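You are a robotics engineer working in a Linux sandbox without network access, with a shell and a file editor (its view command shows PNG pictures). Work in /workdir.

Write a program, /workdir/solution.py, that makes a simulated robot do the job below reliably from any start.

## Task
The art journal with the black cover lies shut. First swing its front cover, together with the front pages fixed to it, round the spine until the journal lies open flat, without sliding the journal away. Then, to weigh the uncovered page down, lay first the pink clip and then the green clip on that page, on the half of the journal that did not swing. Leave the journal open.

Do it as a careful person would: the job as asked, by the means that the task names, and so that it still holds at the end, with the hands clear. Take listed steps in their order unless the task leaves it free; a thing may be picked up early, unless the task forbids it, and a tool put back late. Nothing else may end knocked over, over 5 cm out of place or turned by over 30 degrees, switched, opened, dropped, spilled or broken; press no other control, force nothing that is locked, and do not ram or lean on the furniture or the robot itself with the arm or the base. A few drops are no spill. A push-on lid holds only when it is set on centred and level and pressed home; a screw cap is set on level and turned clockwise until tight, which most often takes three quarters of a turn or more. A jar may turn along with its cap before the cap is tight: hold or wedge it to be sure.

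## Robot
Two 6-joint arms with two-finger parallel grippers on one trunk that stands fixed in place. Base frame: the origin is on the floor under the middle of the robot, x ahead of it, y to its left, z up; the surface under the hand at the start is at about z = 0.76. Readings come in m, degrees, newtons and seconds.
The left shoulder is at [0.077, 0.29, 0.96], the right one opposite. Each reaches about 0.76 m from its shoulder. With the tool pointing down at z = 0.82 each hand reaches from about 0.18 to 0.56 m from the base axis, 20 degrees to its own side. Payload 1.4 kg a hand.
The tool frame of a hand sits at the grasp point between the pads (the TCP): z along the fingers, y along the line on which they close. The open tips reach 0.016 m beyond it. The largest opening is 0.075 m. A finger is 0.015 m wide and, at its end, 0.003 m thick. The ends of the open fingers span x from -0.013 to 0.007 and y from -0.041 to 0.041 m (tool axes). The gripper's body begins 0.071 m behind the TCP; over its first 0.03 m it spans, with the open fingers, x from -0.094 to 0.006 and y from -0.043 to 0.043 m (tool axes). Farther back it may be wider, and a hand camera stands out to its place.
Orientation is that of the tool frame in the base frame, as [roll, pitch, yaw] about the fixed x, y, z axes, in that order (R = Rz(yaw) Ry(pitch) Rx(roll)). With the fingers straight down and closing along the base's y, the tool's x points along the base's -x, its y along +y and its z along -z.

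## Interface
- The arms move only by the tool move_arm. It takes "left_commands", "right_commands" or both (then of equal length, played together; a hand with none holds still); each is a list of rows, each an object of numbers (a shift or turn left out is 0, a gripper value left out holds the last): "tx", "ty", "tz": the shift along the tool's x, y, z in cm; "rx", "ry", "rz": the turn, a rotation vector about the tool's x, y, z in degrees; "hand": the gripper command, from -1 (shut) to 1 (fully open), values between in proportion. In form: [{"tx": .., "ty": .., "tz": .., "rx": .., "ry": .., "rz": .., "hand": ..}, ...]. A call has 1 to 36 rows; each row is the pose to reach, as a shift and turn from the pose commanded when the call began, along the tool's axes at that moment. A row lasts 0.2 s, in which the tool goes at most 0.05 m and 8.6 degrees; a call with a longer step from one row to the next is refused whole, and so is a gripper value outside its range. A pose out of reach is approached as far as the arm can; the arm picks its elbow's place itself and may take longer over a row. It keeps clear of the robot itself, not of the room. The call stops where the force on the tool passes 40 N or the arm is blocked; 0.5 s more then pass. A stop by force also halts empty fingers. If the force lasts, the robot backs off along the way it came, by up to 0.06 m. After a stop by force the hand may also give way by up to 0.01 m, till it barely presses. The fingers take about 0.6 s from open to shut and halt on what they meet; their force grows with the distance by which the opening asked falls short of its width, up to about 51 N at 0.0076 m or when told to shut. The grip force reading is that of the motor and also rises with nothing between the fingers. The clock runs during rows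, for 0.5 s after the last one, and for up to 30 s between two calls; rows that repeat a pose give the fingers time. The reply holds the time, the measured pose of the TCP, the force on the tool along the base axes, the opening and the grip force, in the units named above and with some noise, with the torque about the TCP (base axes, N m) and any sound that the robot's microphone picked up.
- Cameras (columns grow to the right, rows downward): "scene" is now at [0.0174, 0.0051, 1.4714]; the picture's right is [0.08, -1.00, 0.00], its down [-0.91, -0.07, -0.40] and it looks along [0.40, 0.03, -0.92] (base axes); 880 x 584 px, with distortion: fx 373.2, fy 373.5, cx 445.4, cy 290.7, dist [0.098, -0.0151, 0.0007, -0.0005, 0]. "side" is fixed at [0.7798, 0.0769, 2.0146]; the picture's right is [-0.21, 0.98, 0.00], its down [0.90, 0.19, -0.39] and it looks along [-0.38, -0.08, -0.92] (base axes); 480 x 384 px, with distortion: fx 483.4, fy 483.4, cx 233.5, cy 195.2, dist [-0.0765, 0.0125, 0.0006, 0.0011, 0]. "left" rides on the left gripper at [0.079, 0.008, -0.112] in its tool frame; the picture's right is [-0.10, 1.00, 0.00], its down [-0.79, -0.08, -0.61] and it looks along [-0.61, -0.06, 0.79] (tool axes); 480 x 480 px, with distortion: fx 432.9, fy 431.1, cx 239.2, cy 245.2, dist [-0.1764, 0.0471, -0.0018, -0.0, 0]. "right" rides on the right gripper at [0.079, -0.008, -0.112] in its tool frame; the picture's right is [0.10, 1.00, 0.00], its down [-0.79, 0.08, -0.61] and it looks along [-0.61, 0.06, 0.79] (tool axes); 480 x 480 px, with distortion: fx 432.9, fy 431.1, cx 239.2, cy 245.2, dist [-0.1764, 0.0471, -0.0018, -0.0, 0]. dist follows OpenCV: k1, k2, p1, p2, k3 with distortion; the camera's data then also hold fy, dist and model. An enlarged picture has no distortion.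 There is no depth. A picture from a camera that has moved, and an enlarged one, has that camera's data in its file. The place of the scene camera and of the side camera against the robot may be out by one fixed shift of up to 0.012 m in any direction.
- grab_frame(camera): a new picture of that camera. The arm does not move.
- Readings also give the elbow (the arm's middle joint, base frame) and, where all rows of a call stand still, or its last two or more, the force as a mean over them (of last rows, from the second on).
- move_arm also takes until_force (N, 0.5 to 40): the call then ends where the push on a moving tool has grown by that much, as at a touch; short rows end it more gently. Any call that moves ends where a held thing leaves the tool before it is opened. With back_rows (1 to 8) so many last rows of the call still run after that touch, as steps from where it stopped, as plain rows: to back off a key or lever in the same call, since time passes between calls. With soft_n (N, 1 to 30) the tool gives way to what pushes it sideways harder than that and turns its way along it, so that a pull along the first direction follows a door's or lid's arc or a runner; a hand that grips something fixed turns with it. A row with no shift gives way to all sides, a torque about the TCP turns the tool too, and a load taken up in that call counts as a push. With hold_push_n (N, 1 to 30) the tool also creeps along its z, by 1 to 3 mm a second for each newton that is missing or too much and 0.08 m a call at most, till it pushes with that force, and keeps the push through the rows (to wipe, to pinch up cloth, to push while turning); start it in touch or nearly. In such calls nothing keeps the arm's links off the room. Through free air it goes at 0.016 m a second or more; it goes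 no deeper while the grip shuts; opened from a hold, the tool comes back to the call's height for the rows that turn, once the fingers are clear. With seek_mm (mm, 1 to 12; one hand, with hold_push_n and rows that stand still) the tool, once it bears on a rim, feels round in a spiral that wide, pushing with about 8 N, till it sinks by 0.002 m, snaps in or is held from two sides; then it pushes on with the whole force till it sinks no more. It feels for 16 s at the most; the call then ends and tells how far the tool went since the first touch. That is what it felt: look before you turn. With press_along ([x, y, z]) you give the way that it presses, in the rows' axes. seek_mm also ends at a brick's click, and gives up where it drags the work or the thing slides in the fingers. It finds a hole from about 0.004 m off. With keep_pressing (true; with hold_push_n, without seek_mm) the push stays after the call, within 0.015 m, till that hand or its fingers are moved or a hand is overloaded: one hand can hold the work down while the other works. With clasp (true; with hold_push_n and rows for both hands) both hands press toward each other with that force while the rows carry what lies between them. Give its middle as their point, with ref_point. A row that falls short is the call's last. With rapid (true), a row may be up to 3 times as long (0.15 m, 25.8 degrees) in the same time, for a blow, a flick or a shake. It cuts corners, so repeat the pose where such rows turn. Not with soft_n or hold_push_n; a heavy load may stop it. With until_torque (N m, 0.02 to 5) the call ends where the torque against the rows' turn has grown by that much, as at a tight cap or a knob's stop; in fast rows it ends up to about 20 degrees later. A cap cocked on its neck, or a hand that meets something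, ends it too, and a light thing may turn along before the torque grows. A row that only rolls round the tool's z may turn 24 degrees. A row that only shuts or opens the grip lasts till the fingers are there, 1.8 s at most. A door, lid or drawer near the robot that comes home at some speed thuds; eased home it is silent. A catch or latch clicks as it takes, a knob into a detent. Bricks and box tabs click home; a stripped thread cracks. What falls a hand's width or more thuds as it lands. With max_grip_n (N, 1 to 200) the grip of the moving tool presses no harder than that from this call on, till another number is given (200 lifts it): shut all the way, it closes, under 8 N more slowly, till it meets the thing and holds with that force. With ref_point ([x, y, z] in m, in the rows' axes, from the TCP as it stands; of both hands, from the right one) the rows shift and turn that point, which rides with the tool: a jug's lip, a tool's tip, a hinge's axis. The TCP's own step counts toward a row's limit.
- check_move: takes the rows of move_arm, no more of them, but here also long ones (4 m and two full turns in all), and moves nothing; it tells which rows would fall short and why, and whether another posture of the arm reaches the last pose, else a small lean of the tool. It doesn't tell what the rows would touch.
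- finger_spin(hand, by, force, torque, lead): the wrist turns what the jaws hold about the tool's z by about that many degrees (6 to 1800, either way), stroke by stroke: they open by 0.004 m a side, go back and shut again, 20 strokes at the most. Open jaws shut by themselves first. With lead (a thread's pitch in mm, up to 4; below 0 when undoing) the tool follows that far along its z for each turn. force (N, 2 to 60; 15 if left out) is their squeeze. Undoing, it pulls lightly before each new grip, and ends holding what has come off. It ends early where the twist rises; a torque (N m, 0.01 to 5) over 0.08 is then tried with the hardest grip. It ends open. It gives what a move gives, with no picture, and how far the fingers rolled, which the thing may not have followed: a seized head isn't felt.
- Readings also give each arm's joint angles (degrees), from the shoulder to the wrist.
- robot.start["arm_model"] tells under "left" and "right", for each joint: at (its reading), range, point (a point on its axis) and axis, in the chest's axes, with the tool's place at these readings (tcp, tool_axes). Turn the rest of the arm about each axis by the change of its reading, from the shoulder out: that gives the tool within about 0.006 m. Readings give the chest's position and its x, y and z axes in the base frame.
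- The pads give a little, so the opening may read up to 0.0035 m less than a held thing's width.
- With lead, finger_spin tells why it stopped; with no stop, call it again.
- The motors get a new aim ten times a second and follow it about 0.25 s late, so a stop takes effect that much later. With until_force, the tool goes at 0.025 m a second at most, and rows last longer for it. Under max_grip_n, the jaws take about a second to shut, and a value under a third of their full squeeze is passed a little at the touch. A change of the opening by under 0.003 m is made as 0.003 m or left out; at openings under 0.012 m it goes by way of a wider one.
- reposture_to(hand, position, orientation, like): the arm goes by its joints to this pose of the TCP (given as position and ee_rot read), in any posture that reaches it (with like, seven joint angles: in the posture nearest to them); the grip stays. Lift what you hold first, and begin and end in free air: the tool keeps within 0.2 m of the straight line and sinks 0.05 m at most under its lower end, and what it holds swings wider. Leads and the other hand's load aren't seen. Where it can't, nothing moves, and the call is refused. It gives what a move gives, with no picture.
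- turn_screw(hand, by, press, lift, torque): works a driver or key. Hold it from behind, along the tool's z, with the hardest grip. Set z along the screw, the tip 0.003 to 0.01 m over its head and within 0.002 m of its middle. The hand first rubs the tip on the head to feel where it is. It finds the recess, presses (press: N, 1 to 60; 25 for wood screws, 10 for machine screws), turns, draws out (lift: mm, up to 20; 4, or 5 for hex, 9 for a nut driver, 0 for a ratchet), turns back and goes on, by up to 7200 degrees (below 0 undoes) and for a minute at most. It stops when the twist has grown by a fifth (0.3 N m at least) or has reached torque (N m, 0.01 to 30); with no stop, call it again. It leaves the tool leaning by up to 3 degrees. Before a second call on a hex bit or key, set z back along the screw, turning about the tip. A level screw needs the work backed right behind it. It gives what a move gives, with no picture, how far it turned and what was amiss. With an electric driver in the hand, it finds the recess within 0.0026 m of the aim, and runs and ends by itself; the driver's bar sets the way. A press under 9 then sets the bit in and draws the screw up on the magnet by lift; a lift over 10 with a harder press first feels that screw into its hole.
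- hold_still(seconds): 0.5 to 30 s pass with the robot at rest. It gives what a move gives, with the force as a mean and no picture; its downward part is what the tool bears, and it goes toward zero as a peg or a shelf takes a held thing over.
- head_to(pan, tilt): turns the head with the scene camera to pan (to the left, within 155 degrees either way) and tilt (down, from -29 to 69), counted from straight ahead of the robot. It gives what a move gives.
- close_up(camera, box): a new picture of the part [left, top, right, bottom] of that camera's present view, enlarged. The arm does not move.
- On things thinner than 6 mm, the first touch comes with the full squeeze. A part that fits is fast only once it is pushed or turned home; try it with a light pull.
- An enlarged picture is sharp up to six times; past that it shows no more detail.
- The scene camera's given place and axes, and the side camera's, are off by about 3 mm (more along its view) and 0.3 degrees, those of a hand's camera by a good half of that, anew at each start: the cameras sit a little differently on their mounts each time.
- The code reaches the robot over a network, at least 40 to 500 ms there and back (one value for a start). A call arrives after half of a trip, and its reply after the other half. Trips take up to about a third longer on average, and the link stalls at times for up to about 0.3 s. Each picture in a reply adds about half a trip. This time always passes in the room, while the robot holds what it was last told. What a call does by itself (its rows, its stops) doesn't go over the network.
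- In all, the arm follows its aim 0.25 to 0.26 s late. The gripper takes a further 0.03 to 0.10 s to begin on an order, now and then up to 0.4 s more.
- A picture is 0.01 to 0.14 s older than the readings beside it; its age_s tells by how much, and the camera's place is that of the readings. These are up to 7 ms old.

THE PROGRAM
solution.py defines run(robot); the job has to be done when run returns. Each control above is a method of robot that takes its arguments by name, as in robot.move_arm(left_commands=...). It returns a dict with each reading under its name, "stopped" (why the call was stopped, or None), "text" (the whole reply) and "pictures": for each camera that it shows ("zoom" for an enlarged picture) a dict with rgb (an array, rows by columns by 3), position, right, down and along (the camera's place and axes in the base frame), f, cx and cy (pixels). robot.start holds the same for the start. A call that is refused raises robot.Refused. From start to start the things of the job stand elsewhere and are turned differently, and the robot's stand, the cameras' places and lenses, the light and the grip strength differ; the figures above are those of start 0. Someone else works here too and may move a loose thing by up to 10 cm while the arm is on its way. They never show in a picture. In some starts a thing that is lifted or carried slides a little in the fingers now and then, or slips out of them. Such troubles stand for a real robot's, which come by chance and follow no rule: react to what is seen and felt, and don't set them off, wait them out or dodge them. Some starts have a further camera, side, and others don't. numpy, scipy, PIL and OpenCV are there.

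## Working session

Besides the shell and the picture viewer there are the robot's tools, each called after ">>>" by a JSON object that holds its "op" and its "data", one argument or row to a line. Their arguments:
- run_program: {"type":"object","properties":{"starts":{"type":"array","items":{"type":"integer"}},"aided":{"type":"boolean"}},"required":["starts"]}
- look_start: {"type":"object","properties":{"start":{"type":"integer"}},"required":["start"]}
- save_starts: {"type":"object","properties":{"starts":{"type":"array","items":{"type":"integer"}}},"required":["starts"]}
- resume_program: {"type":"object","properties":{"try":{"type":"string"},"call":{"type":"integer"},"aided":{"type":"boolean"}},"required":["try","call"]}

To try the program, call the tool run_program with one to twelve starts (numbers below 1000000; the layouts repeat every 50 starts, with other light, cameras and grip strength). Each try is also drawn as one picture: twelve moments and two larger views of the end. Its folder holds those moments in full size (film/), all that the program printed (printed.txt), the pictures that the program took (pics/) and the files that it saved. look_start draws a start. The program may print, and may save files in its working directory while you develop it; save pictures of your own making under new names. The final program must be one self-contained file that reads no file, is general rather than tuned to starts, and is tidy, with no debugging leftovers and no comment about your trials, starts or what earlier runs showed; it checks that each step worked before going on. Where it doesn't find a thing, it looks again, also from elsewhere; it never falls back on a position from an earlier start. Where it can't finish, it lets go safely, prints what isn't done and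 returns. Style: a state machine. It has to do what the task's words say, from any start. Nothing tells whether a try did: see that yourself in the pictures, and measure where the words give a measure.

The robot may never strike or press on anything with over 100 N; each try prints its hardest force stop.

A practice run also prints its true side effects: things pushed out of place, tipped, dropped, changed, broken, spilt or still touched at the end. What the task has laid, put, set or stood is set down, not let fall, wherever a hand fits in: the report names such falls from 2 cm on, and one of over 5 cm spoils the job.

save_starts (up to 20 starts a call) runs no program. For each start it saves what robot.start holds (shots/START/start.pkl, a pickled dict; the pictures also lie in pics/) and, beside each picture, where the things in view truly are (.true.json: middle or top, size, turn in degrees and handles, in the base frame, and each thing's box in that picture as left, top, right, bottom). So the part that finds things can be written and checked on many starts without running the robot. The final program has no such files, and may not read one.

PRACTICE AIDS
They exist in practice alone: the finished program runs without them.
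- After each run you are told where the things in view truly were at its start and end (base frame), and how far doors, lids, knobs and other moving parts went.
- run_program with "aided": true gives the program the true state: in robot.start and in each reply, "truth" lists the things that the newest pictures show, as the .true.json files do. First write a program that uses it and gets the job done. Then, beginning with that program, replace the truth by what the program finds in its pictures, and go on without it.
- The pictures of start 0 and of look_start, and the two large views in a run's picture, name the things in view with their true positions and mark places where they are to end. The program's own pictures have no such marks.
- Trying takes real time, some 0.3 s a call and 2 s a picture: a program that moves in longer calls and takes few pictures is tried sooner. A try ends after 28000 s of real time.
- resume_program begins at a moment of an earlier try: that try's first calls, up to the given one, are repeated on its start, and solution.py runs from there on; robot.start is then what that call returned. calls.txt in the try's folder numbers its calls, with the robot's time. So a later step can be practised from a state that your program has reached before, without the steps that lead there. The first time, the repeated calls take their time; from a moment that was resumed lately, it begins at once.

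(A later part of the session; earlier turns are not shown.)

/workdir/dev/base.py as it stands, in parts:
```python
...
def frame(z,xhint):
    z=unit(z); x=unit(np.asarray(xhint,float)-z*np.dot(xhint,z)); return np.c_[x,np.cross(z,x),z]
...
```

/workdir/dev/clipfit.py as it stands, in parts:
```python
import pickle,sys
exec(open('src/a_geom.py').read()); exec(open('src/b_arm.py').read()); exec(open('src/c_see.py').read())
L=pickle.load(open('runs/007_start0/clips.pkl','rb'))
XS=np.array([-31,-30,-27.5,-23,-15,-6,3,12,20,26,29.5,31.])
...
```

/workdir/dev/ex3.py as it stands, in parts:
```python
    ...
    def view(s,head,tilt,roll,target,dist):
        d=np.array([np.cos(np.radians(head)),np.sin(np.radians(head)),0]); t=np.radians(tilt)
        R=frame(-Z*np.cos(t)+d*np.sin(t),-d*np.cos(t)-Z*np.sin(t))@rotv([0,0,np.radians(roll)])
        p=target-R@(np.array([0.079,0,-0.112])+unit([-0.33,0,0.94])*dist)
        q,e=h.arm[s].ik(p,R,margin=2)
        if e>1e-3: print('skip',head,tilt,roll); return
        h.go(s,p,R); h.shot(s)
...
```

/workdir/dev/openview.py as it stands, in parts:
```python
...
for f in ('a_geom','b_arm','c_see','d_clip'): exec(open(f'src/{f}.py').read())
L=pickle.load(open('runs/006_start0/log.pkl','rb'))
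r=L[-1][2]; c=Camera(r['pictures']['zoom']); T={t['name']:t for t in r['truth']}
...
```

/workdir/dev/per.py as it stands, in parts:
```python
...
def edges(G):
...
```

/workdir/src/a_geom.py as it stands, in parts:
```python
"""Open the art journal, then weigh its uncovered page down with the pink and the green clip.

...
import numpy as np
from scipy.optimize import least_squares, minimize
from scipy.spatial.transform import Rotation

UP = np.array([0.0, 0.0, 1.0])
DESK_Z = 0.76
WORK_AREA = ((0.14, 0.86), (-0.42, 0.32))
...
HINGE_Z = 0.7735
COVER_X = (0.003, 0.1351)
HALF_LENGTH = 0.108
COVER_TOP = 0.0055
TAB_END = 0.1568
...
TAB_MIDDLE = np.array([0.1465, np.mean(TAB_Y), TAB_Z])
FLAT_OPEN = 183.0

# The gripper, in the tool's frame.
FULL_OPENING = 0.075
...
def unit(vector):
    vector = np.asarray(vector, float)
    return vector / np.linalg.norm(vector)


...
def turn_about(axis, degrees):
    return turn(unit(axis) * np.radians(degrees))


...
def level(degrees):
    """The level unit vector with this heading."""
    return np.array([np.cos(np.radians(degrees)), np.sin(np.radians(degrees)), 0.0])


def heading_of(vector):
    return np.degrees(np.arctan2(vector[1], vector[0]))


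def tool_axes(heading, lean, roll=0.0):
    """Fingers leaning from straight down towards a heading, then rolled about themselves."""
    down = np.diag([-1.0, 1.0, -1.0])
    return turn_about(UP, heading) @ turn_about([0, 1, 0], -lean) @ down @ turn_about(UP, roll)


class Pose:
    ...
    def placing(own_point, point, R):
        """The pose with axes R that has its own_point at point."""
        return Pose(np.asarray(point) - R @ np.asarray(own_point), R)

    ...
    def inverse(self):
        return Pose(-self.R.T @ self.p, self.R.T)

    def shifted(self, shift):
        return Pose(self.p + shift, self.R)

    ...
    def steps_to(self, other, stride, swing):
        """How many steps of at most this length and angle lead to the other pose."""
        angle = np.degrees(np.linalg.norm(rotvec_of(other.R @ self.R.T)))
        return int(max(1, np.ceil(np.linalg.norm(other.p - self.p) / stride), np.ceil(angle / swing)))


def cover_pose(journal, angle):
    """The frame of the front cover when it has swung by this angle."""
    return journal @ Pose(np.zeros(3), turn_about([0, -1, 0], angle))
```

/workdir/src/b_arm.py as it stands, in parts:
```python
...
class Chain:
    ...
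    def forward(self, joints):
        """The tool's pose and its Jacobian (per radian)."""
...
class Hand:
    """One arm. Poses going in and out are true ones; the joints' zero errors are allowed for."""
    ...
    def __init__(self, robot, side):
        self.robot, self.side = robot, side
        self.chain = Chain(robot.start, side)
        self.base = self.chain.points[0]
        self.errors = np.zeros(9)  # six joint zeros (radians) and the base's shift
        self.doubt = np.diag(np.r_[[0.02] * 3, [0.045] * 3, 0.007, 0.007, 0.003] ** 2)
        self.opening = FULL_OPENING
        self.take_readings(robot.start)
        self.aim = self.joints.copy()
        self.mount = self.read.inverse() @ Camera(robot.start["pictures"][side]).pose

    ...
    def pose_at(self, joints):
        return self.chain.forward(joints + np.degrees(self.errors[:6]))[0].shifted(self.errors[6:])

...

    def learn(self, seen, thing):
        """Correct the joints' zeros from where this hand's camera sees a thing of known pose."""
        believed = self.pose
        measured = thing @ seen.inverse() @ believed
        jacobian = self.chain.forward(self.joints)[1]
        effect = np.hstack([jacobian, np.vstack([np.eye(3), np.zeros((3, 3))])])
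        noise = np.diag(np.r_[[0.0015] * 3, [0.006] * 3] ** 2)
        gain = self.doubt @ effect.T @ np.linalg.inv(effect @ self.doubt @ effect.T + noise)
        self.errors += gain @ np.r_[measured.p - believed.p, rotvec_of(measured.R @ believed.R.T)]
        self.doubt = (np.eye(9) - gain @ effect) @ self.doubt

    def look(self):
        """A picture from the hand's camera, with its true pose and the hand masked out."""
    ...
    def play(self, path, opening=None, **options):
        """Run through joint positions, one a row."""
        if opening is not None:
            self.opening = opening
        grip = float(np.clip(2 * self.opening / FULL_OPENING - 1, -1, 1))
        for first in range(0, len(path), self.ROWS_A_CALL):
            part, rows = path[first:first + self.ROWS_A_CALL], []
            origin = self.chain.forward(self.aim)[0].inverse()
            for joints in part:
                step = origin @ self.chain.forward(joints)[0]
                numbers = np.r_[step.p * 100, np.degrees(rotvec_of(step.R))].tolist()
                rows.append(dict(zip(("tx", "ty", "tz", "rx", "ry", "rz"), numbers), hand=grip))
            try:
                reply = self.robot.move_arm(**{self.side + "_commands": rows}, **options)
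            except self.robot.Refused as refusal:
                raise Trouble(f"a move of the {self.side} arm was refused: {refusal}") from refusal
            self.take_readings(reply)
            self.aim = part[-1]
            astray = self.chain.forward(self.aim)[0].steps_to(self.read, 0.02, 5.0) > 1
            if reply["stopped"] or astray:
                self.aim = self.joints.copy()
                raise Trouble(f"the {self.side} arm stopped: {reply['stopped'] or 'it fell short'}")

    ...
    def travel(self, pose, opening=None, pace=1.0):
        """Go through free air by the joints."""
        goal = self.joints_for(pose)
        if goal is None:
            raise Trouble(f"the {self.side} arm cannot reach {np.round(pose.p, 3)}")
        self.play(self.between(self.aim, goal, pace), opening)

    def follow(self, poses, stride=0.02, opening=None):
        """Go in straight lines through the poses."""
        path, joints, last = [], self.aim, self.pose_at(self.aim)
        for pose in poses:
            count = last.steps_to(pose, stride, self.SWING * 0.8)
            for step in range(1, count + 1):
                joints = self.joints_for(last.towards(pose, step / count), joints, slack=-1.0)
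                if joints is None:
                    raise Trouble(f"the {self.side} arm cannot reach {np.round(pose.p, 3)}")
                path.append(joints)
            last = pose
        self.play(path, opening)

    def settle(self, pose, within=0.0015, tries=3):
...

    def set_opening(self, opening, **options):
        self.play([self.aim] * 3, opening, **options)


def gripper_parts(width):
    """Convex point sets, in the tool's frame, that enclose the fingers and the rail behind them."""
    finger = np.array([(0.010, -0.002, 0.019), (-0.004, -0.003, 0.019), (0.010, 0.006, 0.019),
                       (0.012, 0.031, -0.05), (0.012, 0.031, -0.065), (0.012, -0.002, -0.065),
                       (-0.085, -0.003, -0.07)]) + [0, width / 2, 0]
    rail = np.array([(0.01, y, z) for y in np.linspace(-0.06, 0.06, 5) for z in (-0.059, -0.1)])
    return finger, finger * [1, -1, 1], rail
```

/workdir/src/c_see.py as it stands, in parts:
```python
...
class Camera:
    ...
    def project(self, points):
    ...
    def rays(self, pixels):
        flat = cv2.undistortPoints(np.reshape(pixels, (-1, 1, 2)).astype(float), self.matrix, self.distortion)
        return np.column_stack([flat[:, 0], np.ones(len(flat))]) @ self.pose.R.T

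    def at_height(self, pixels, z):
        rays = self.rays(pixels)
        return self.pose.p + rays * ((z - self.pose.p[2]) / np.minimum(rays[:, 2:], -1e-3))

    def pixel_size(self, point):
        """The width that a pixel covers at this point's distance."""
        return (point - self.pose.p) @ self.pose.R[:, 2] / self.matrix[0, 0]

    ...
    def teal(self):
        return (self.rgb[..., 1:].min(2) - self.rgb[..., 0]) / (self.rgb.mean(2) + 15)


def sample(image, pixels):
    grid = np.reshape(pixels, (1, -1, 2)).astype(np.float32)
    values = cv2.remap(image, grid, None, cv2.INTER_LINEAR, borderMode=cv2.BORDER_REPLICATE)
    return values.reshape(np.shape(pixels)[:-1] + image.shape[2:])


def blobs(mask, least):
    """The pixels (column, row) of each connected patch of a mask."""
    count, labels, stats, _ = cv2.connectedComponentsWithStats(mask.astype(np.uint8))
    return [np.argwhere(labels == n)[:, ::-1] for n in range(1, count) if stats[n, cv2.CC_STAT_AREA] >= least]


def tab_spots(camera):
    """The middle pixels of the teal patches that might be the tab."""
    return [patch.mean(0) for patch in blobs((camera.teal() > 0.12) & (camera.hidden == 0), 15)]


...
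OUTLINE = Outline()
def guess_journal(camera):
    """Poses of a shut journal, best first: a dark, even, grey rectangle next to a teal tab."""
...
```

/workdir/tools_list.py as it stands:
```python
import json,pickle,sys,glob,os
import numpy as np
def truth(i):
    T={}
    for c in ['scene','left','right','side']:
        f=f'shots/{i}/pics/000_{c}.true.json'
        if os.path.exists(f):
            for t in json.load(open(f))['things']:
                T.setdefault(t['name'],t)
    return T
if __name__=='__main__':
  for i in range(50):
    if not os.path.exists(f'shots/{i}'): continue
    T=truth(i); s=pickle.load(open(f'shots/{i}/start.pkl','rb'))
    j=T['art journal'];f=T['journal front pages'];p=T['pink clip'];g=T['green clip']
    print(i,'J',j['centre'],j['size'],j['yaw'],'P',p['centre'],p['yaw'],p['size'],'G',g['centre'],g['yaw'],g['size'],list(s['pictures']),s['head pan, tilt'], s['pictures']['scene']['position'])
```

View /workdir/v/m.png

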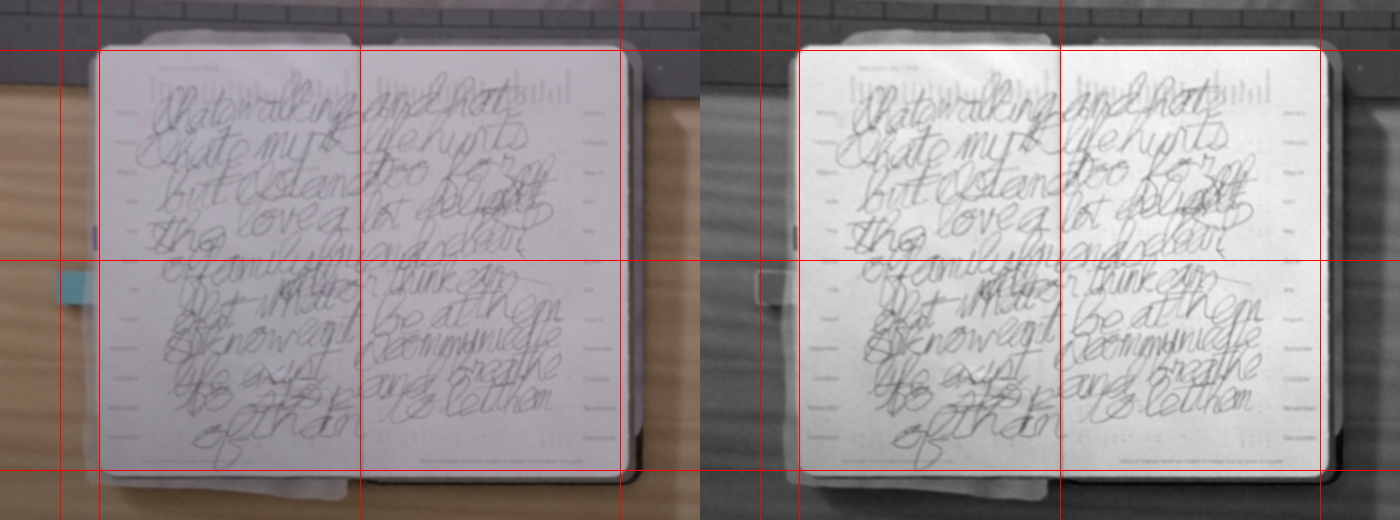

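```bash
cd /workdir && python - <<'EOF'
import re
a=open('src/a_geom.py').read()
a=a.replace("from scipy.optimize import least_squares, minimize\n","from scipy.optimize import least_squares, minimize\nfrom scipy.spatial import ConvexHull\n")
a=a.replace("HALF_LENGTH = 0.108\n","PAGE_WIDTH = 0.1325\nHALF_LENGTH = 0.108\n").replace("FLAT_OPEN = 183.0","FLAT_OPEN = 182.0")
open('src/a_geom.py','w').write(a)

b=open('src/b_arm.py').read()
b=b.replace('''    def learn(self, seen, thing):
        """Correct the joints' zeros from where this hand's camera sees a thing of known pose."""
        believed = self.pose
        measured = thing @ seen.inverse() @ believed
        jacobian = self.chain.forward(self.joints)[1]
''','''    def learn(self, joints, measured):
        """Correct the joints' zeros from the tool's true pose at these readings."""
        believed = self.pose_at(joints)
        jacobian = self.chain.forward(joints)[1]
''')
b=b.replace("steps_to(self.read, 0.02, 5.0) > 1","steps_to(self.read, 0.03, 8.0) > 1")
b=b.replace('''    def follow(self, poses, stride=0.02, opening=None):
        """Go in straight lines through the poses."""
        path, joints, last = [], self.aim, self.pose_at(self.aim)
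''','''    def follow(self, poses, stride=0.02, lead=False):
        """Go in straight lines through the poses; with lead, aim ahead by as much as the arm now trails."""
        ahead = np.clip(self.aim - self.joints, -2.5, 2.5) if lead else 0.0
        path, joints = [], self.aim - ahead
        last = self.pose_at(joints)
''').replace('''                path.append(joints)
            last = pose
        self.play(path, opening)
''','''                path.append(joints + ahead)
            last = pose
        self.play(path)
''')
b=b.replace('''    def set_opening(self, opening, **options):
        self.play([self.aim] * 3, opening, **options)
''','''    def set_opening(self, opening, **options):
        self.play([self.aim] * 3, opening, **options)

    def withdraw(self, distance):
        """Move back along the fingers."""
        self.follow([self.pose.shifted(-distance * self.pose.R[:, 2])], 0.012)

    def park(self):
        """Wait high up on this arm's own side, out of the scene camera's view."""
        heading = 25 if self.side == "left" else -25
        pose = Pose(np.r_[self.base[:2], 1.0] + 0.26 * level(heading), tool_axes(heading, 5))
        if np.linalg.norm(self.pose.p - pose.p) > 0.04:
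            self.travel(pose, FULL_OPENING)

    def viewpoints(self, target, headings, distance=0.34):
        """For each heading, the steepest reachable pose with the target in clear view beyond the fingers."""
        focus = self.mount.p + unit([-0.36, 0, 0.93]) * distance
        for heading in headings:
            poses = (Pose.placing(focus, target, tool_axes(heading, lean)) for lean in range(20, 50, 5))
            pose = next(filter(self.reaches, poses), None)
            if pose is not None:
                yield pose
''')
b+='''

def clearance(poses, width, points):
    """How far the points stay outside the gripper at all of these poses (at least)."""
    local = np.vstack([pose.inverse()(points) for pose in poses])
    faces = [ConvexHull(part).equations for part in gripper_parts(width)]
    return min((local @ face[:, :3].T + face[:, 3]).max(1).min() for face in faces)
'''
open('src/b_arm.py','w').write(b)

c=open('src/c_see.py').read()
c=c.replace("blobs((camera.teal() > 0.12) & (camera.hidden == 0), 15)","blobs(camera.teal() > 0.12, 15)")
c+='''

def tab_angle(camera, journal):
    """How far the cover has swung, going by its tab, or None if the tab is not on its arc."""
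    angles = np.arange(-5, 100)
    arc = np.array([cover_pose(journal, angle)(TAB_MIDDLE) for angle in angles])
    found = []
    for spot in tab_spots(camera):
        misses = np.linalg.norm(np.cross(arc - camera.pose.p, unit(camera.rays(spot)[0])), axis=1)
        found.append((misses.min(), angles[misses.argmin()]))
    miss, angle = min(found, default=(np.inf, None))
    return angle if miss < 0.015 else None


def spread_rim(margin):
    """Points on the four sides of the open journal, this far outside its pages."""
    x, y, along = PAGE_WIDTH + margin, HALF_LENGTH + margin, np.linspace(-0.88, 0.88, 20)
    sides = [np.column_stack([np.full(20, sign * x), along * HALF_LENGTH]) for sign in (1, -1)]
    sides += [np.column_stack([along * PAGE_WIDTH, np.full(20, sign * y)]) for sign in (1, -1)]
    flat = np.vstack(sides)
    return np.column_stack([flat, np.minimum(flat[:, 0], 0) * np.sin(np.radians(FLAT_OPEN - 180))])


def find_open_journal(camera):
    """The pose of a journal that lies open flat (a light rectangle with the tab beyond it), or None."""
    paper = cv2.morphologyEx(camera.rgb.min(2), cv2.MORPH_CLOSE, np.ones((5, 5)))
    open_tab = turn_about([0, -1, 0], FLAT_OPEN) @ TAB_MIDDLE
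    wide, narrow = ((spread_rim(-margin), spread_rim(margin)) for margin in (0.008, 0.004))

    def contrast(pose, rims):
        inside, outside = (sample(paper, camera.project(pose(rim))) for rim in rims)
        return np.clip((inside - outside) / (np.median(inside) + 10), -0.4, 0.4)

    def moved(pose, change):
        return pose @ Pose([change[0] / 1000, change[1] / 1000, 0], turn_about(UP, change[2] / 2))

    for spot in tab_spots(camera):
        tab = camera.at_height(spot, HINGE_Z + open_tab[2])[0]
        guesses = (Pose.placing(open_tab, tab, turn_about(UP, heading)) for heading in range(0, 360, 2))
        guess = max(guesses, key=lambda pose: contrast(pose, wide).mean())
        if contrast(guess, wide).mean() < 0.15:
            continue
        pose = moved(guess, climb(lambda change: contrast(moved(guess, change), narrow).mean(), 3.0)[0])
        sides = np.median(contrast(pose, narrow).reshape(4, -1), axis=1)
        if sides.min() > 0.08 and np.linalg.norm(pose(open_tab) - tab) < 0.012:
            return pose
    return None


def journal_points(journal):
    """Points on the top of the unswung half, and on the tab, for keeping the fingers off them."""
    grid = [(x, y, 0.003) for x in np.linspace(0, 0.138, 8) for y in np.linspace(-0.11, 0.11, 45)]
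    return journal(np.vstack([grid, OUTLINE.points[OUTLINE.on_tab]]))


def on_page(journal, points, margin=0.0):
    """Whether all of the points are over the unswung half, at least this far from its edges."""
    x, y, _ = journal.inverse()(np.reshape(points, (-1, 3))).T
    return bool(np.all((x > margin) & (x < PAGE_WIDTH - margin) & (np.abs(y) < HALF_LENGTH - margin)))
'''
c=c.replace('''def tab_spots(camera):''','''def climb(score, step):
    """The three numbers near zero that give the highest score, and that score."""
    result = minimize(lambda change: -score(change), np.zeros(3), method="Nelder-Mead",
                      options={"initial_simplex": step * np.eye(4, 3), "xatol": 0.15, "fatol": 0.002})
    return result.x, -result.fun


def tab_spots(camera):''')
open('src/c_see.py','w').write(c)
EOF
cat > src/d_clip.py <<'EOF'


# ---------------------------------------------------------------- the clips

class Clip:
    """A clip lying on its lower plate or on its side. Its frame: origin beneath its middle, x to its mouth."""
    THICKNESS = 0.003
    STATIONS = np.array([-31.5, -29.5, -24, -16, -5, 6, 20, 26.5, 30.5, 32.5]) / 1000
    HALF_WIDTHS = np.array([2, 5.5, 8.3, 8.2, 6, 6.7, 10, 9, 6, 1.5]) / 1000
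    ON_ITS_SIDE = Pose.placing([0, 0, 0.009], [0, 0, 0.01], turn_about([1, 0, 0], 90) @ turn_about([0, 1, 0], -11))

    def __init__(self, pose, on_its_side=False):
        self.pose, self.on_its_side = pose, on_its_side
        rim = np.column_stack([self.STATIONS, self.HALF_WIDTHS, np.zeros(10)])
        plate = np.vstack([rim, rim[::-1] * [1, -1, 1]])
        jaw = Pose([0.001, 0, 0.0175], turn_about([0, 1, 0], 22))(plate)
        post = np.array([(-0.009, 0, 0), (-0.003, 0, 0), (-0.003, 0, 0.018), (-0.009, 0, 0.02)])
        faces = [plate + UP * 0.001, jaw, post + [0, 0.003, 0], post - [0, 0.003, 0]]
        self.faces = [self.ON_ITS_SIDE(face) for face in faces] if on_its_side else faces

    @property
    def points(self):
        return self.pose(np.vstack(self.faces))

    def draw(self, camera, pose, corner, shape):
        """The clip's silhouette at a pose, in the part of the picture that begins at a corner."""
        picture = np.zeros(shape, np.uint8)
        pixels = np.round((camera.project(pose(np.vstack(self.faces))) - corner) * 16).astype(np.int32)
        stroke = max(1, round(self.THICKNESS / camera.pixel_size(pose.p) - 1))
        for outline in np.split(pixels, np.cumsum([len(face) for face in self.faces[:-1]])):
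            cv2.fillPoly(picture, [outline], 1, shift=4)
            cv2.polylines(picture, [outline], True, 1, stroke, shift=4)
        return picture > 0

    def fit(self, camera, patch):
        """Slide and turn the clip until it covers a patch of pixels; gives their overlap (0 to 1)."""
        border = int(0.03 / camera.pixel_size(self.pose.p))
        low, high = np.maximum(patch.min(0) - border, 0), np.minimum(patch.max(0) + border, camera.size)
        visible = camera.hidden[low[1]:high[1], low[0]:high[0]] == 0
        wanted = np.zeros_like(visible)
        wanted[patch[:, 1] - low[1], patch[:, 0] - low[0]] = True

        def moved(change):
            return self.pose @ Pose([change[0] / 1000, change[1] / 1000, 0], turn_about(UP, 2 * change[2]))

        def overlap(change):
            drawn = self.draw(camera, moved(change), low, visible.shape) & visible
            return np.count_nonzero(drawn & wanted) / np.count_nonzero(drawn | wanted)

        for step in (5.0, 1.5):
            change, score = climb(overlap, step)
            self.pose = moved(change)
        return score


def clip_tint(camera, colour):
    red, green, blue = np.moveaxis(camera.rgb, 2, 0)
    if colour == "pink":
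        tint = np.minimum(red - green, 3 * (blue - green)) / 2.5
    else:
        tint = green - np.maximum(red, blue)
    return tint / (camera.rgb.mean(2) + 15)


def find_clip(camera, colour, journal):
    """The clip of this colour in a picture, or None."""
    tint = clip_tint(camera, colour) * (camera.hidden == 0)
    coloured = cv2.morphologyEx((tint > CLIP_TINTS[colour]).astype(np.uint8), cv2.MORPH_CLOSE, np.ones((5, 5)))
    found = []
    for patch in blobs(coloured & (camera.hidden == 0), 60):
        ground = camera.at_height(patch[::len(patch) // 400 + 1], DESK_Z + 0.012)
        floor = HINGE_Z if on_page(journal, ground.mean(0)) else DESK_Z
        ground = camera.at_height(patch[::len(patch) // 400 + 1], floor + 0.012)
        middle = np.r_[ground.mean(0)[:2], floor]
        within = all(low < value < high for value, (low, high) in zip(middle, WORK_AREA))
        area = len(patch) * camera.pixel_size(middle) ** 2
        if not within or not 3e-4 < area < 3e-3 or np.percentile(tint[patch[:, 1], patch[:, 0]], 85) < 0.22:
            continue
        axis = heading_of(np.linalg.eigh(np.cov(ground[:, :2].T))[1][:, 1])
        for on_its_side in (False, True):
            for heading in (axis, axis + 180):
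                clip = Clip(Pose(middle, turn_about(UP, heading)), on_its_side)
                found.append((clip.fit(camera, patch) - 0.03 * on_its_side, clip))
    score, clip = max(found, key=lambda entry: entry[0], default=(0, None))
    return clip if score > 0.6 else None
EOF
python - <<'EOF'
a=open('/workdir/src/a_geom.py').read()
a=a.replace('''# The gripper, in the tool's frame.''','''# The clips in the order of their laying, with the least tint that counts as their colour.
CLIP_TINTS = {"pink": 0.13, "green": 0.07}

# The gripper, in the tool's frame.''')
open('/workdir/src/a_geom.py','w').write(a)
EOF
cat > dev/lib.py <<'EOF'
import pickle,sys,json,types,time,glob
for _f in ('a_geom','b_arm','c_see','d_clip'): exec(open(f'/workdir/src/{_f}.py').read())
from tools_list import truth
EOF
cat > dev/t1.py <<'EOF'
exec(open('dev/lib.py').read())
J=Pose([0.556,0.084,0.774],turn_about(UP,-134))
def rep(cl,t):
    if cl is None: return 'None'
    return f"{((cl.pose.p-t['centre'])[:2]*1000).round(1)} dyaw {(cl.pose.heading-t['yaw']+180)%360-180:.1f} side {cl.on_its_side}"
_fit=Clip.fit; S=[]
def fit(s,c,p): r=_fit(s,c,p); S.append(round(r,2)); return r
Clip.fit=fit
for n,t,z,p,R in pickle.load(open('runs/007_start0/clips.pkl','rb')):
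    c=Camera(z); c.pose=Pose(p,R); t0=time.time(); S.clear(); print(n,rep(find_clip(c,n.split()[0],J),t),S,round(time.time()-t0,2))
L=pickle.load(open('runs/006_start0/log.pkl','rb'))
for k in (-2,-1):
    c=Camera(L[k][2]['pictures']['zoom']); c.pose=c.pose.shifted([0,0,0.0074]); t0=time.time()
    P=find_open_journal(c); print(P.p,P.heading,time.time()-t0)
c=Camera(L[-2][2]['pictures']['zoom']); c.pose=c.pose.shifted([0,0,0.0074]); T=truth(0)
for n in ('pink','green'): S.clear(); t0=time.time(); print(n,rep(find_clip(c,n,J),T[n+' clip']),S,time.time()-t0)
print(find_open_journal(Camera(L[5][2]['pictures']['zoom'])), [ (g.p,g.heading) for g in guess_journal(c)])
for i in range(30):
    s=pickle.load(open(f'shots/{i}/start.pkl','rb')); T=truth(i); J=Pose(T['journal front pages']['pivot'],turn_about(UP,T['art journal']['yaw']))
    h=Hand(types.SimpleNamespace(start=s,grab_frame=lambda camera:s),'right'); c=h.look(); o=f'{i} '
    for n in ('pink','green'): S.clear(); o+=f" | {n} {rep(find_clip(c,n,J),T[n+' clip'])} {S}"
    print(o)
EOF
python dev/t1.py
```

```text
pink clip [-5.4 -2.3] dyaw 0.1 side False [np.float64(0.89), np.float64(0.84), np.float64(0.33), np.float64(0.3)] 0.09
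pink clip [-2.  -1.8] dyaw 0.0 side False [np.float64(0.9), np.float64(0.54), np.float64(0.72), np.float64(0.54)] 0.09
pink clip [-2.4 -0.8] dyaw 0.4 side False [np.float64(0.96), np.float64(0.64), np.float64(0.45), np.float64(0.45)] 0.09
pink clip [-2.  -2.2] dyaw 0.2 side False [np.float64(0.92), np.float64(0.71), np.float64(0.77), np.float64(0.58)] 0.09
green clip [-1.9 -1.7] dyaw -0.0 side False [np.float64(0.86), np.float64(0.95), np.float64(0.35), np.float64(0.33)] 0.09
green clip [ 2.9 -2. ] dyaw 0.0 side False [np.float64(0.9), np.float64(0.55), np.float64(0.72), np.float64(0.57)] 0.09
green clip [-5.2  1.8] dyaw 1.9 side False [np.float64(0.58), np.float64(0.92), np.float64(0.64), np.float64(0.78)] 0.1
green clip [0.2 3.5] dyaw 0.3 side False [np.float64(0.62), np.float64(0.93), np.float64(0.42), np.float64(0.44)] 0.08
green clip [-1.5  2.8] dyaw 0.3 side False [np.float64(0.76), np.float64(0.96), np.float64(0.5), np.float64(0.55)] 0.07
[0.56167413 0.08338298 0.7735    ] -133.64129446157222 0.14067983627319336
[0.56154238 0.08215129 0.7735    ] -132.99851793167755 0.08376884460449219
pink [  2.2 -11. ] dyaw -1.0 side False [np.float64(0.93), np.float64(0.77), np.float64(0.43), np.float64(0.4)] 0.058121681213378906
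green [-0.5 -6.3] dyaw 0.2 side False [np.float64(0.9), np.float64(0.97), np.float64(0.53), np.float64(0.58)] 0.050127506256103516
None [(array([0.56078044, 0.07064674, 0.7735    ]), np.float64(59.99999999999999)), (array([ 0.87647778, -0.54529222,  0.7735    ]), np.float64(-120.00000000000001)), (array([ 0.80490279, -0.2005685 ,  0.7735    ]), np.float64(-84.00000000000003))]
0  | pink [4.6 4.7] dyaw -1.9 side False [np.float64(0.93), np.float64(0.83), np.float64(0.45), np.float64(0.41)] | green [4.  9.5] dyaw -0.1 side False [np.float64(0.81), np.float64(0.95), np.float64(0.4), np.float64(0.41)]
1  | pink [ -4.7 -14.3] dyaw -8.3 side False [np.float64(0.91), np.float64(0.73), np.float64(0.53), np.float64(0.49)] | green [-10.   -6.9] dyaw -4.4 side False [np.float64(0.85), np.float64(0.96), np.float64(0.39), np.float64(0.37)]
2  | pink [  6.1 -12.3] dyaw 0.1 side False [np.float64(0.84), np.float64(0.95), np.float64(0.74), np.float64(0.54)] | green [  5.4 -10.5] dyaw 0.1 side False [np.float64(0.75), np.float64(0.98), np.float64(0.64), np.float64(0.77)]
3  | pink [ -1.6 -22.3] dyaw -2.5 side False [np.float64(0.73), np.float64(0.83), np.float64(0.49), np.float64(0.47)] | green None []
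4  | pink [-5.5 -3.7] dyaw -0.2 side False [np.float64(0.93), np.float64(0.92), np.float64(0.53), np.float64(0.57)] | green [-10.7  -9.8] dyaw -2.1 side False [np.float64(0.77), np.float64(0.96), np.float64(0.64), np.float64(0.78)]
5  | pink [13.   5.3] dyaw -3.2 side False [np.float64(0.95), np.float64(0.79), np.float64(0.54), np.float64(0.47)] | green [9.4 8.7] dyaw -0.7 side False [np.float64(0.81), np.float64(0.89), np.float64(0.57), np.float64(0.58)]
6  | pink [-7.8  1.8] dyaw -2.6 side False [np.float64(0.85), np.float64(0.84), np.float64(0.65), np.float64(0.57)] | green [-6.   0.4] dyaw -1.7 side False [np.float64(0.75), np.float64(0.95), np.float64(0.45), np.float64(0.41)]
7  | pink [ 8.1 -1.3] dyaw 4.3 side False [np.float64(0.91), np.float64(0.81), np.float64(0.63), np.float64(0.54)] | green [17.4  1.2] dyaw 1.9 side False [np.float64(0.94), np.float64(0.66), np.float64(0.41), np.float64(0.38)]
8  | pink [-1.8 -8.3] dyaw -1.2 side False [np.float64(0.96), np.float64(0.8), np.float64(0.62), np.float64(0.64)] | green [-2.8 -9.3] dyaw 0.1 side False [np.float64(0.82), np.float64(0.89), np.float64(0.57), np.float64(0.62)]
9  | pink [1.5 7.2] dyaw -3.7 side False [np.float64(0.94), np.float64(0.8), np.float64(0.64), np.float64(0.57)] | green [-1.2  1.8] dyaw -3.7 side False [np.float64(0.72), np.float64(0.94), np.float64(0.68), np.float64(0.73)]
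10  | pink [ 2.  27.9] dyaw -172.9 side False [np.float64(0.85), np.float64(0.85), np.float64(0.52), np.float64(0.51)] | green [ 2.7 34.9] dyaw 3.9 side False [np.float64(0.83), np.float64(0.96), np.float64(0.64), np.float64(0.71)]
11  | pink [-0.4  3.5] dyaw 1.4 side False [np.float64(0.82), np.float64(0.85), np.float64(0.51), np.float64(0.55)] | green [9.2 3.6] dyaw 2.4 side False [np.float64(0.98), np.float64(0.82), np.float64(0.48), np.float64(0.44)]
12  | pink [1.9 3.6] dyaw 2.8 side False [np.float64(0.74), np.float64(0.8), np.float64(0.45), np.float64(0.41)] | green [3.2 4.1] dyaw 1.1 side False [np.float64(0.82), np.float64(0.95), np.float64(0.54), np.float64(0.58)]
13  | pink [4.1 5.6] dyaw -3.1 side False [np.float64(0.87), np.float64(0.86), np.float64(0.53), np.float64(0.51)] | green [10.   3.8] dyaw -2.2 side False [np.float64(0.97), np.float64(0.79), np.float64(0.34), np.float64(0.35)]
14  | pink [-1.5 -8.3] dyaw -2.5 side False [np.float64(0.93), np.float64(0.79), np.float64(0.53), np.float64(0.46)] | green [ 2.3 -4.7] dyaw -0.5 side False [np.float64(0.81), np.float64(0.86), np.float64(0.6), np.float64(0.69)]
15  | pink [-3.2 26. ] dyaw -3.8 side False [np.float64(0.85), np.float64(0.82), np.float64(0.67), np.float64(0.57)] | green [ 0.2 19.2] dyaw -4.0 side False [np.float64(0.97), np.float64(0.81), np.float64(0.68), np.float64(0.58)]
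16  | pink [ 4.5 -2. ] dyaw -178.6 side False [np.float64(0.79), np.float64(0.83), np.float64(0.4), np.float64(0.38)] | green [-1.6  2.7] dyaw 2.2 side False [np.float64(0.96), np.float64(0.83), np.float64(0.74), np.float64(0.77)]
17  | pink [-1.8 -1. ] dyaw -0.3 side False [np.float64(0.88), np.float64(0.71), np.float64(0.45), np.float64(0.51)] | green [-5.2 -0.5] dyaw 0.2 side False [np.float64(0.95), np.float64(0.81), np.float64(0.7), np.float64(0.71)]
18  | pink [ -8.8 -10.3] dyaw 2.5 side False [np.float64(0.89), np.float64(0.78), np.float64(0.71), np.float64(0.55)] | green [-3.2 -7.7] dyaw 178.6 side False [np.float64(0.85), np.float64(0.86), np.float64(0.51), np.float64(0.47)]
19  | pink [-9.5 -6.7] dyaw 0.4 side False [np.float64(0.87), np.float64(0.79), np.float64(0.39), np.float64(0.39)] | green [-8.9 -8.1] dyaw 1.7 side False [np.float64(0.77), np.float64(0.88), np.float64(0.57), np.float64(0.6)]
20  | pink [24.9  9.5] dyaw -172.1 side False [np.float64(0.81), np.float64(0.84), np.float64(0.58), np.float64(0.54)] | green [28.1 11.4] dyaw 1.6 side False [np.float64(0.97), np.float64(0.81), np.float64(0.72), np.float64(0.58)]
21  | pink [10.9 22.6] dyaw -2.6 side False [np.float64(0.9), np.float64(0.83), np.float64(0.47), np.float64(0.46)] | green [18.4 25.4] dyaw -3.7 side False [np.float64(0.96), np.float64(0.83), np.float64(0.64), np.float64(0.6)]
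22  | pink [-4.   2.5] dyaw 1.5 side False [np.float64(0.91), np.float64(0.78), np.float64(0.53), np.float64(0.46)] | green [-3.1  4. ] dyaw -1.4 side False [np.float64(0.98), np.float64(0.82), np.float64(0.61), np.float64(0.58)]
23  | pink [-16.6 -19.5] dyaw 3.7 side False [np.float64(0.92), np.float64(0.9), np.float64(0.57), np.float64(0.51)] | green [-30.9 -14.3] dyaw 3.3 side False [np.float64(0.71), np.float64(0.92), np.float64(0.64), np.float64(0.83)]
24  | pink [ 9.2 17.3] dyaw 175.5 side False [np.float64(0.84), np.float64(0.87), np.float64(0.53), np.float64(0.5)] | green [10.9 21. ] dyaw -0.8 side False [np.float64(0.83), np.float64(0.98), np.float64(0.59), np.float64(0.65)]
25  | pink [ 8.8 14.3] dyaw 0.6 side False [np.float64(0.74), np.float64(0.88), np.float64(0.51), np.float64(0.52)] | green [16.  16.7] dyaw 0.1 side False [np.float64(0.74), np.float64(0.95), np.float64(0.61), np.float64(0.66)]
26  | pink [-0.7 -8.5] dyaw -174.7 side False [np.float64(0.78), np.float64(0.82), np.float64(0.49), np.float64(0.43)] | green [-3.7 -9.2] dyaw 1.3 side False [np.float64(0.96), np.float64(0.81), np.float64(0.7), np.float64(0.57)]
27  | pink [ -5.5 -15.3] dyaw -0.7 side False [np.float64(0.93), np.float64(0.79), np.float64(0.67), np.float64(0.58)] | green [-10.  -17.2] dyaw -2.2 side False [np.float64(0.68), np.float64(0.93), np.float64(0.54), np.float64(0.55)]
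28  | pink [2.6 9. ] dyaw -1.7 side False [np.float64(0.74), np.float64(0.81), np.float64(0.43), np.float64(0.42)] | green [6.3 5.5] dyaw -1.7 side False [np.float64(0.79), np.float64(0.97), np.float64(0.63), np.float64(0.76)]
29  | pink [ 2.9 25.8] dyaw -2.8 side False [np.float64(0.89), np.float64(0.79), np.float64(0.47), np.float64(0.47)] | green [11.5 26.8] dyaw -2.1 side False [np.float64(0.63), np.float64(0.81), np.float64(0.65), np.float64(0.62)]
```

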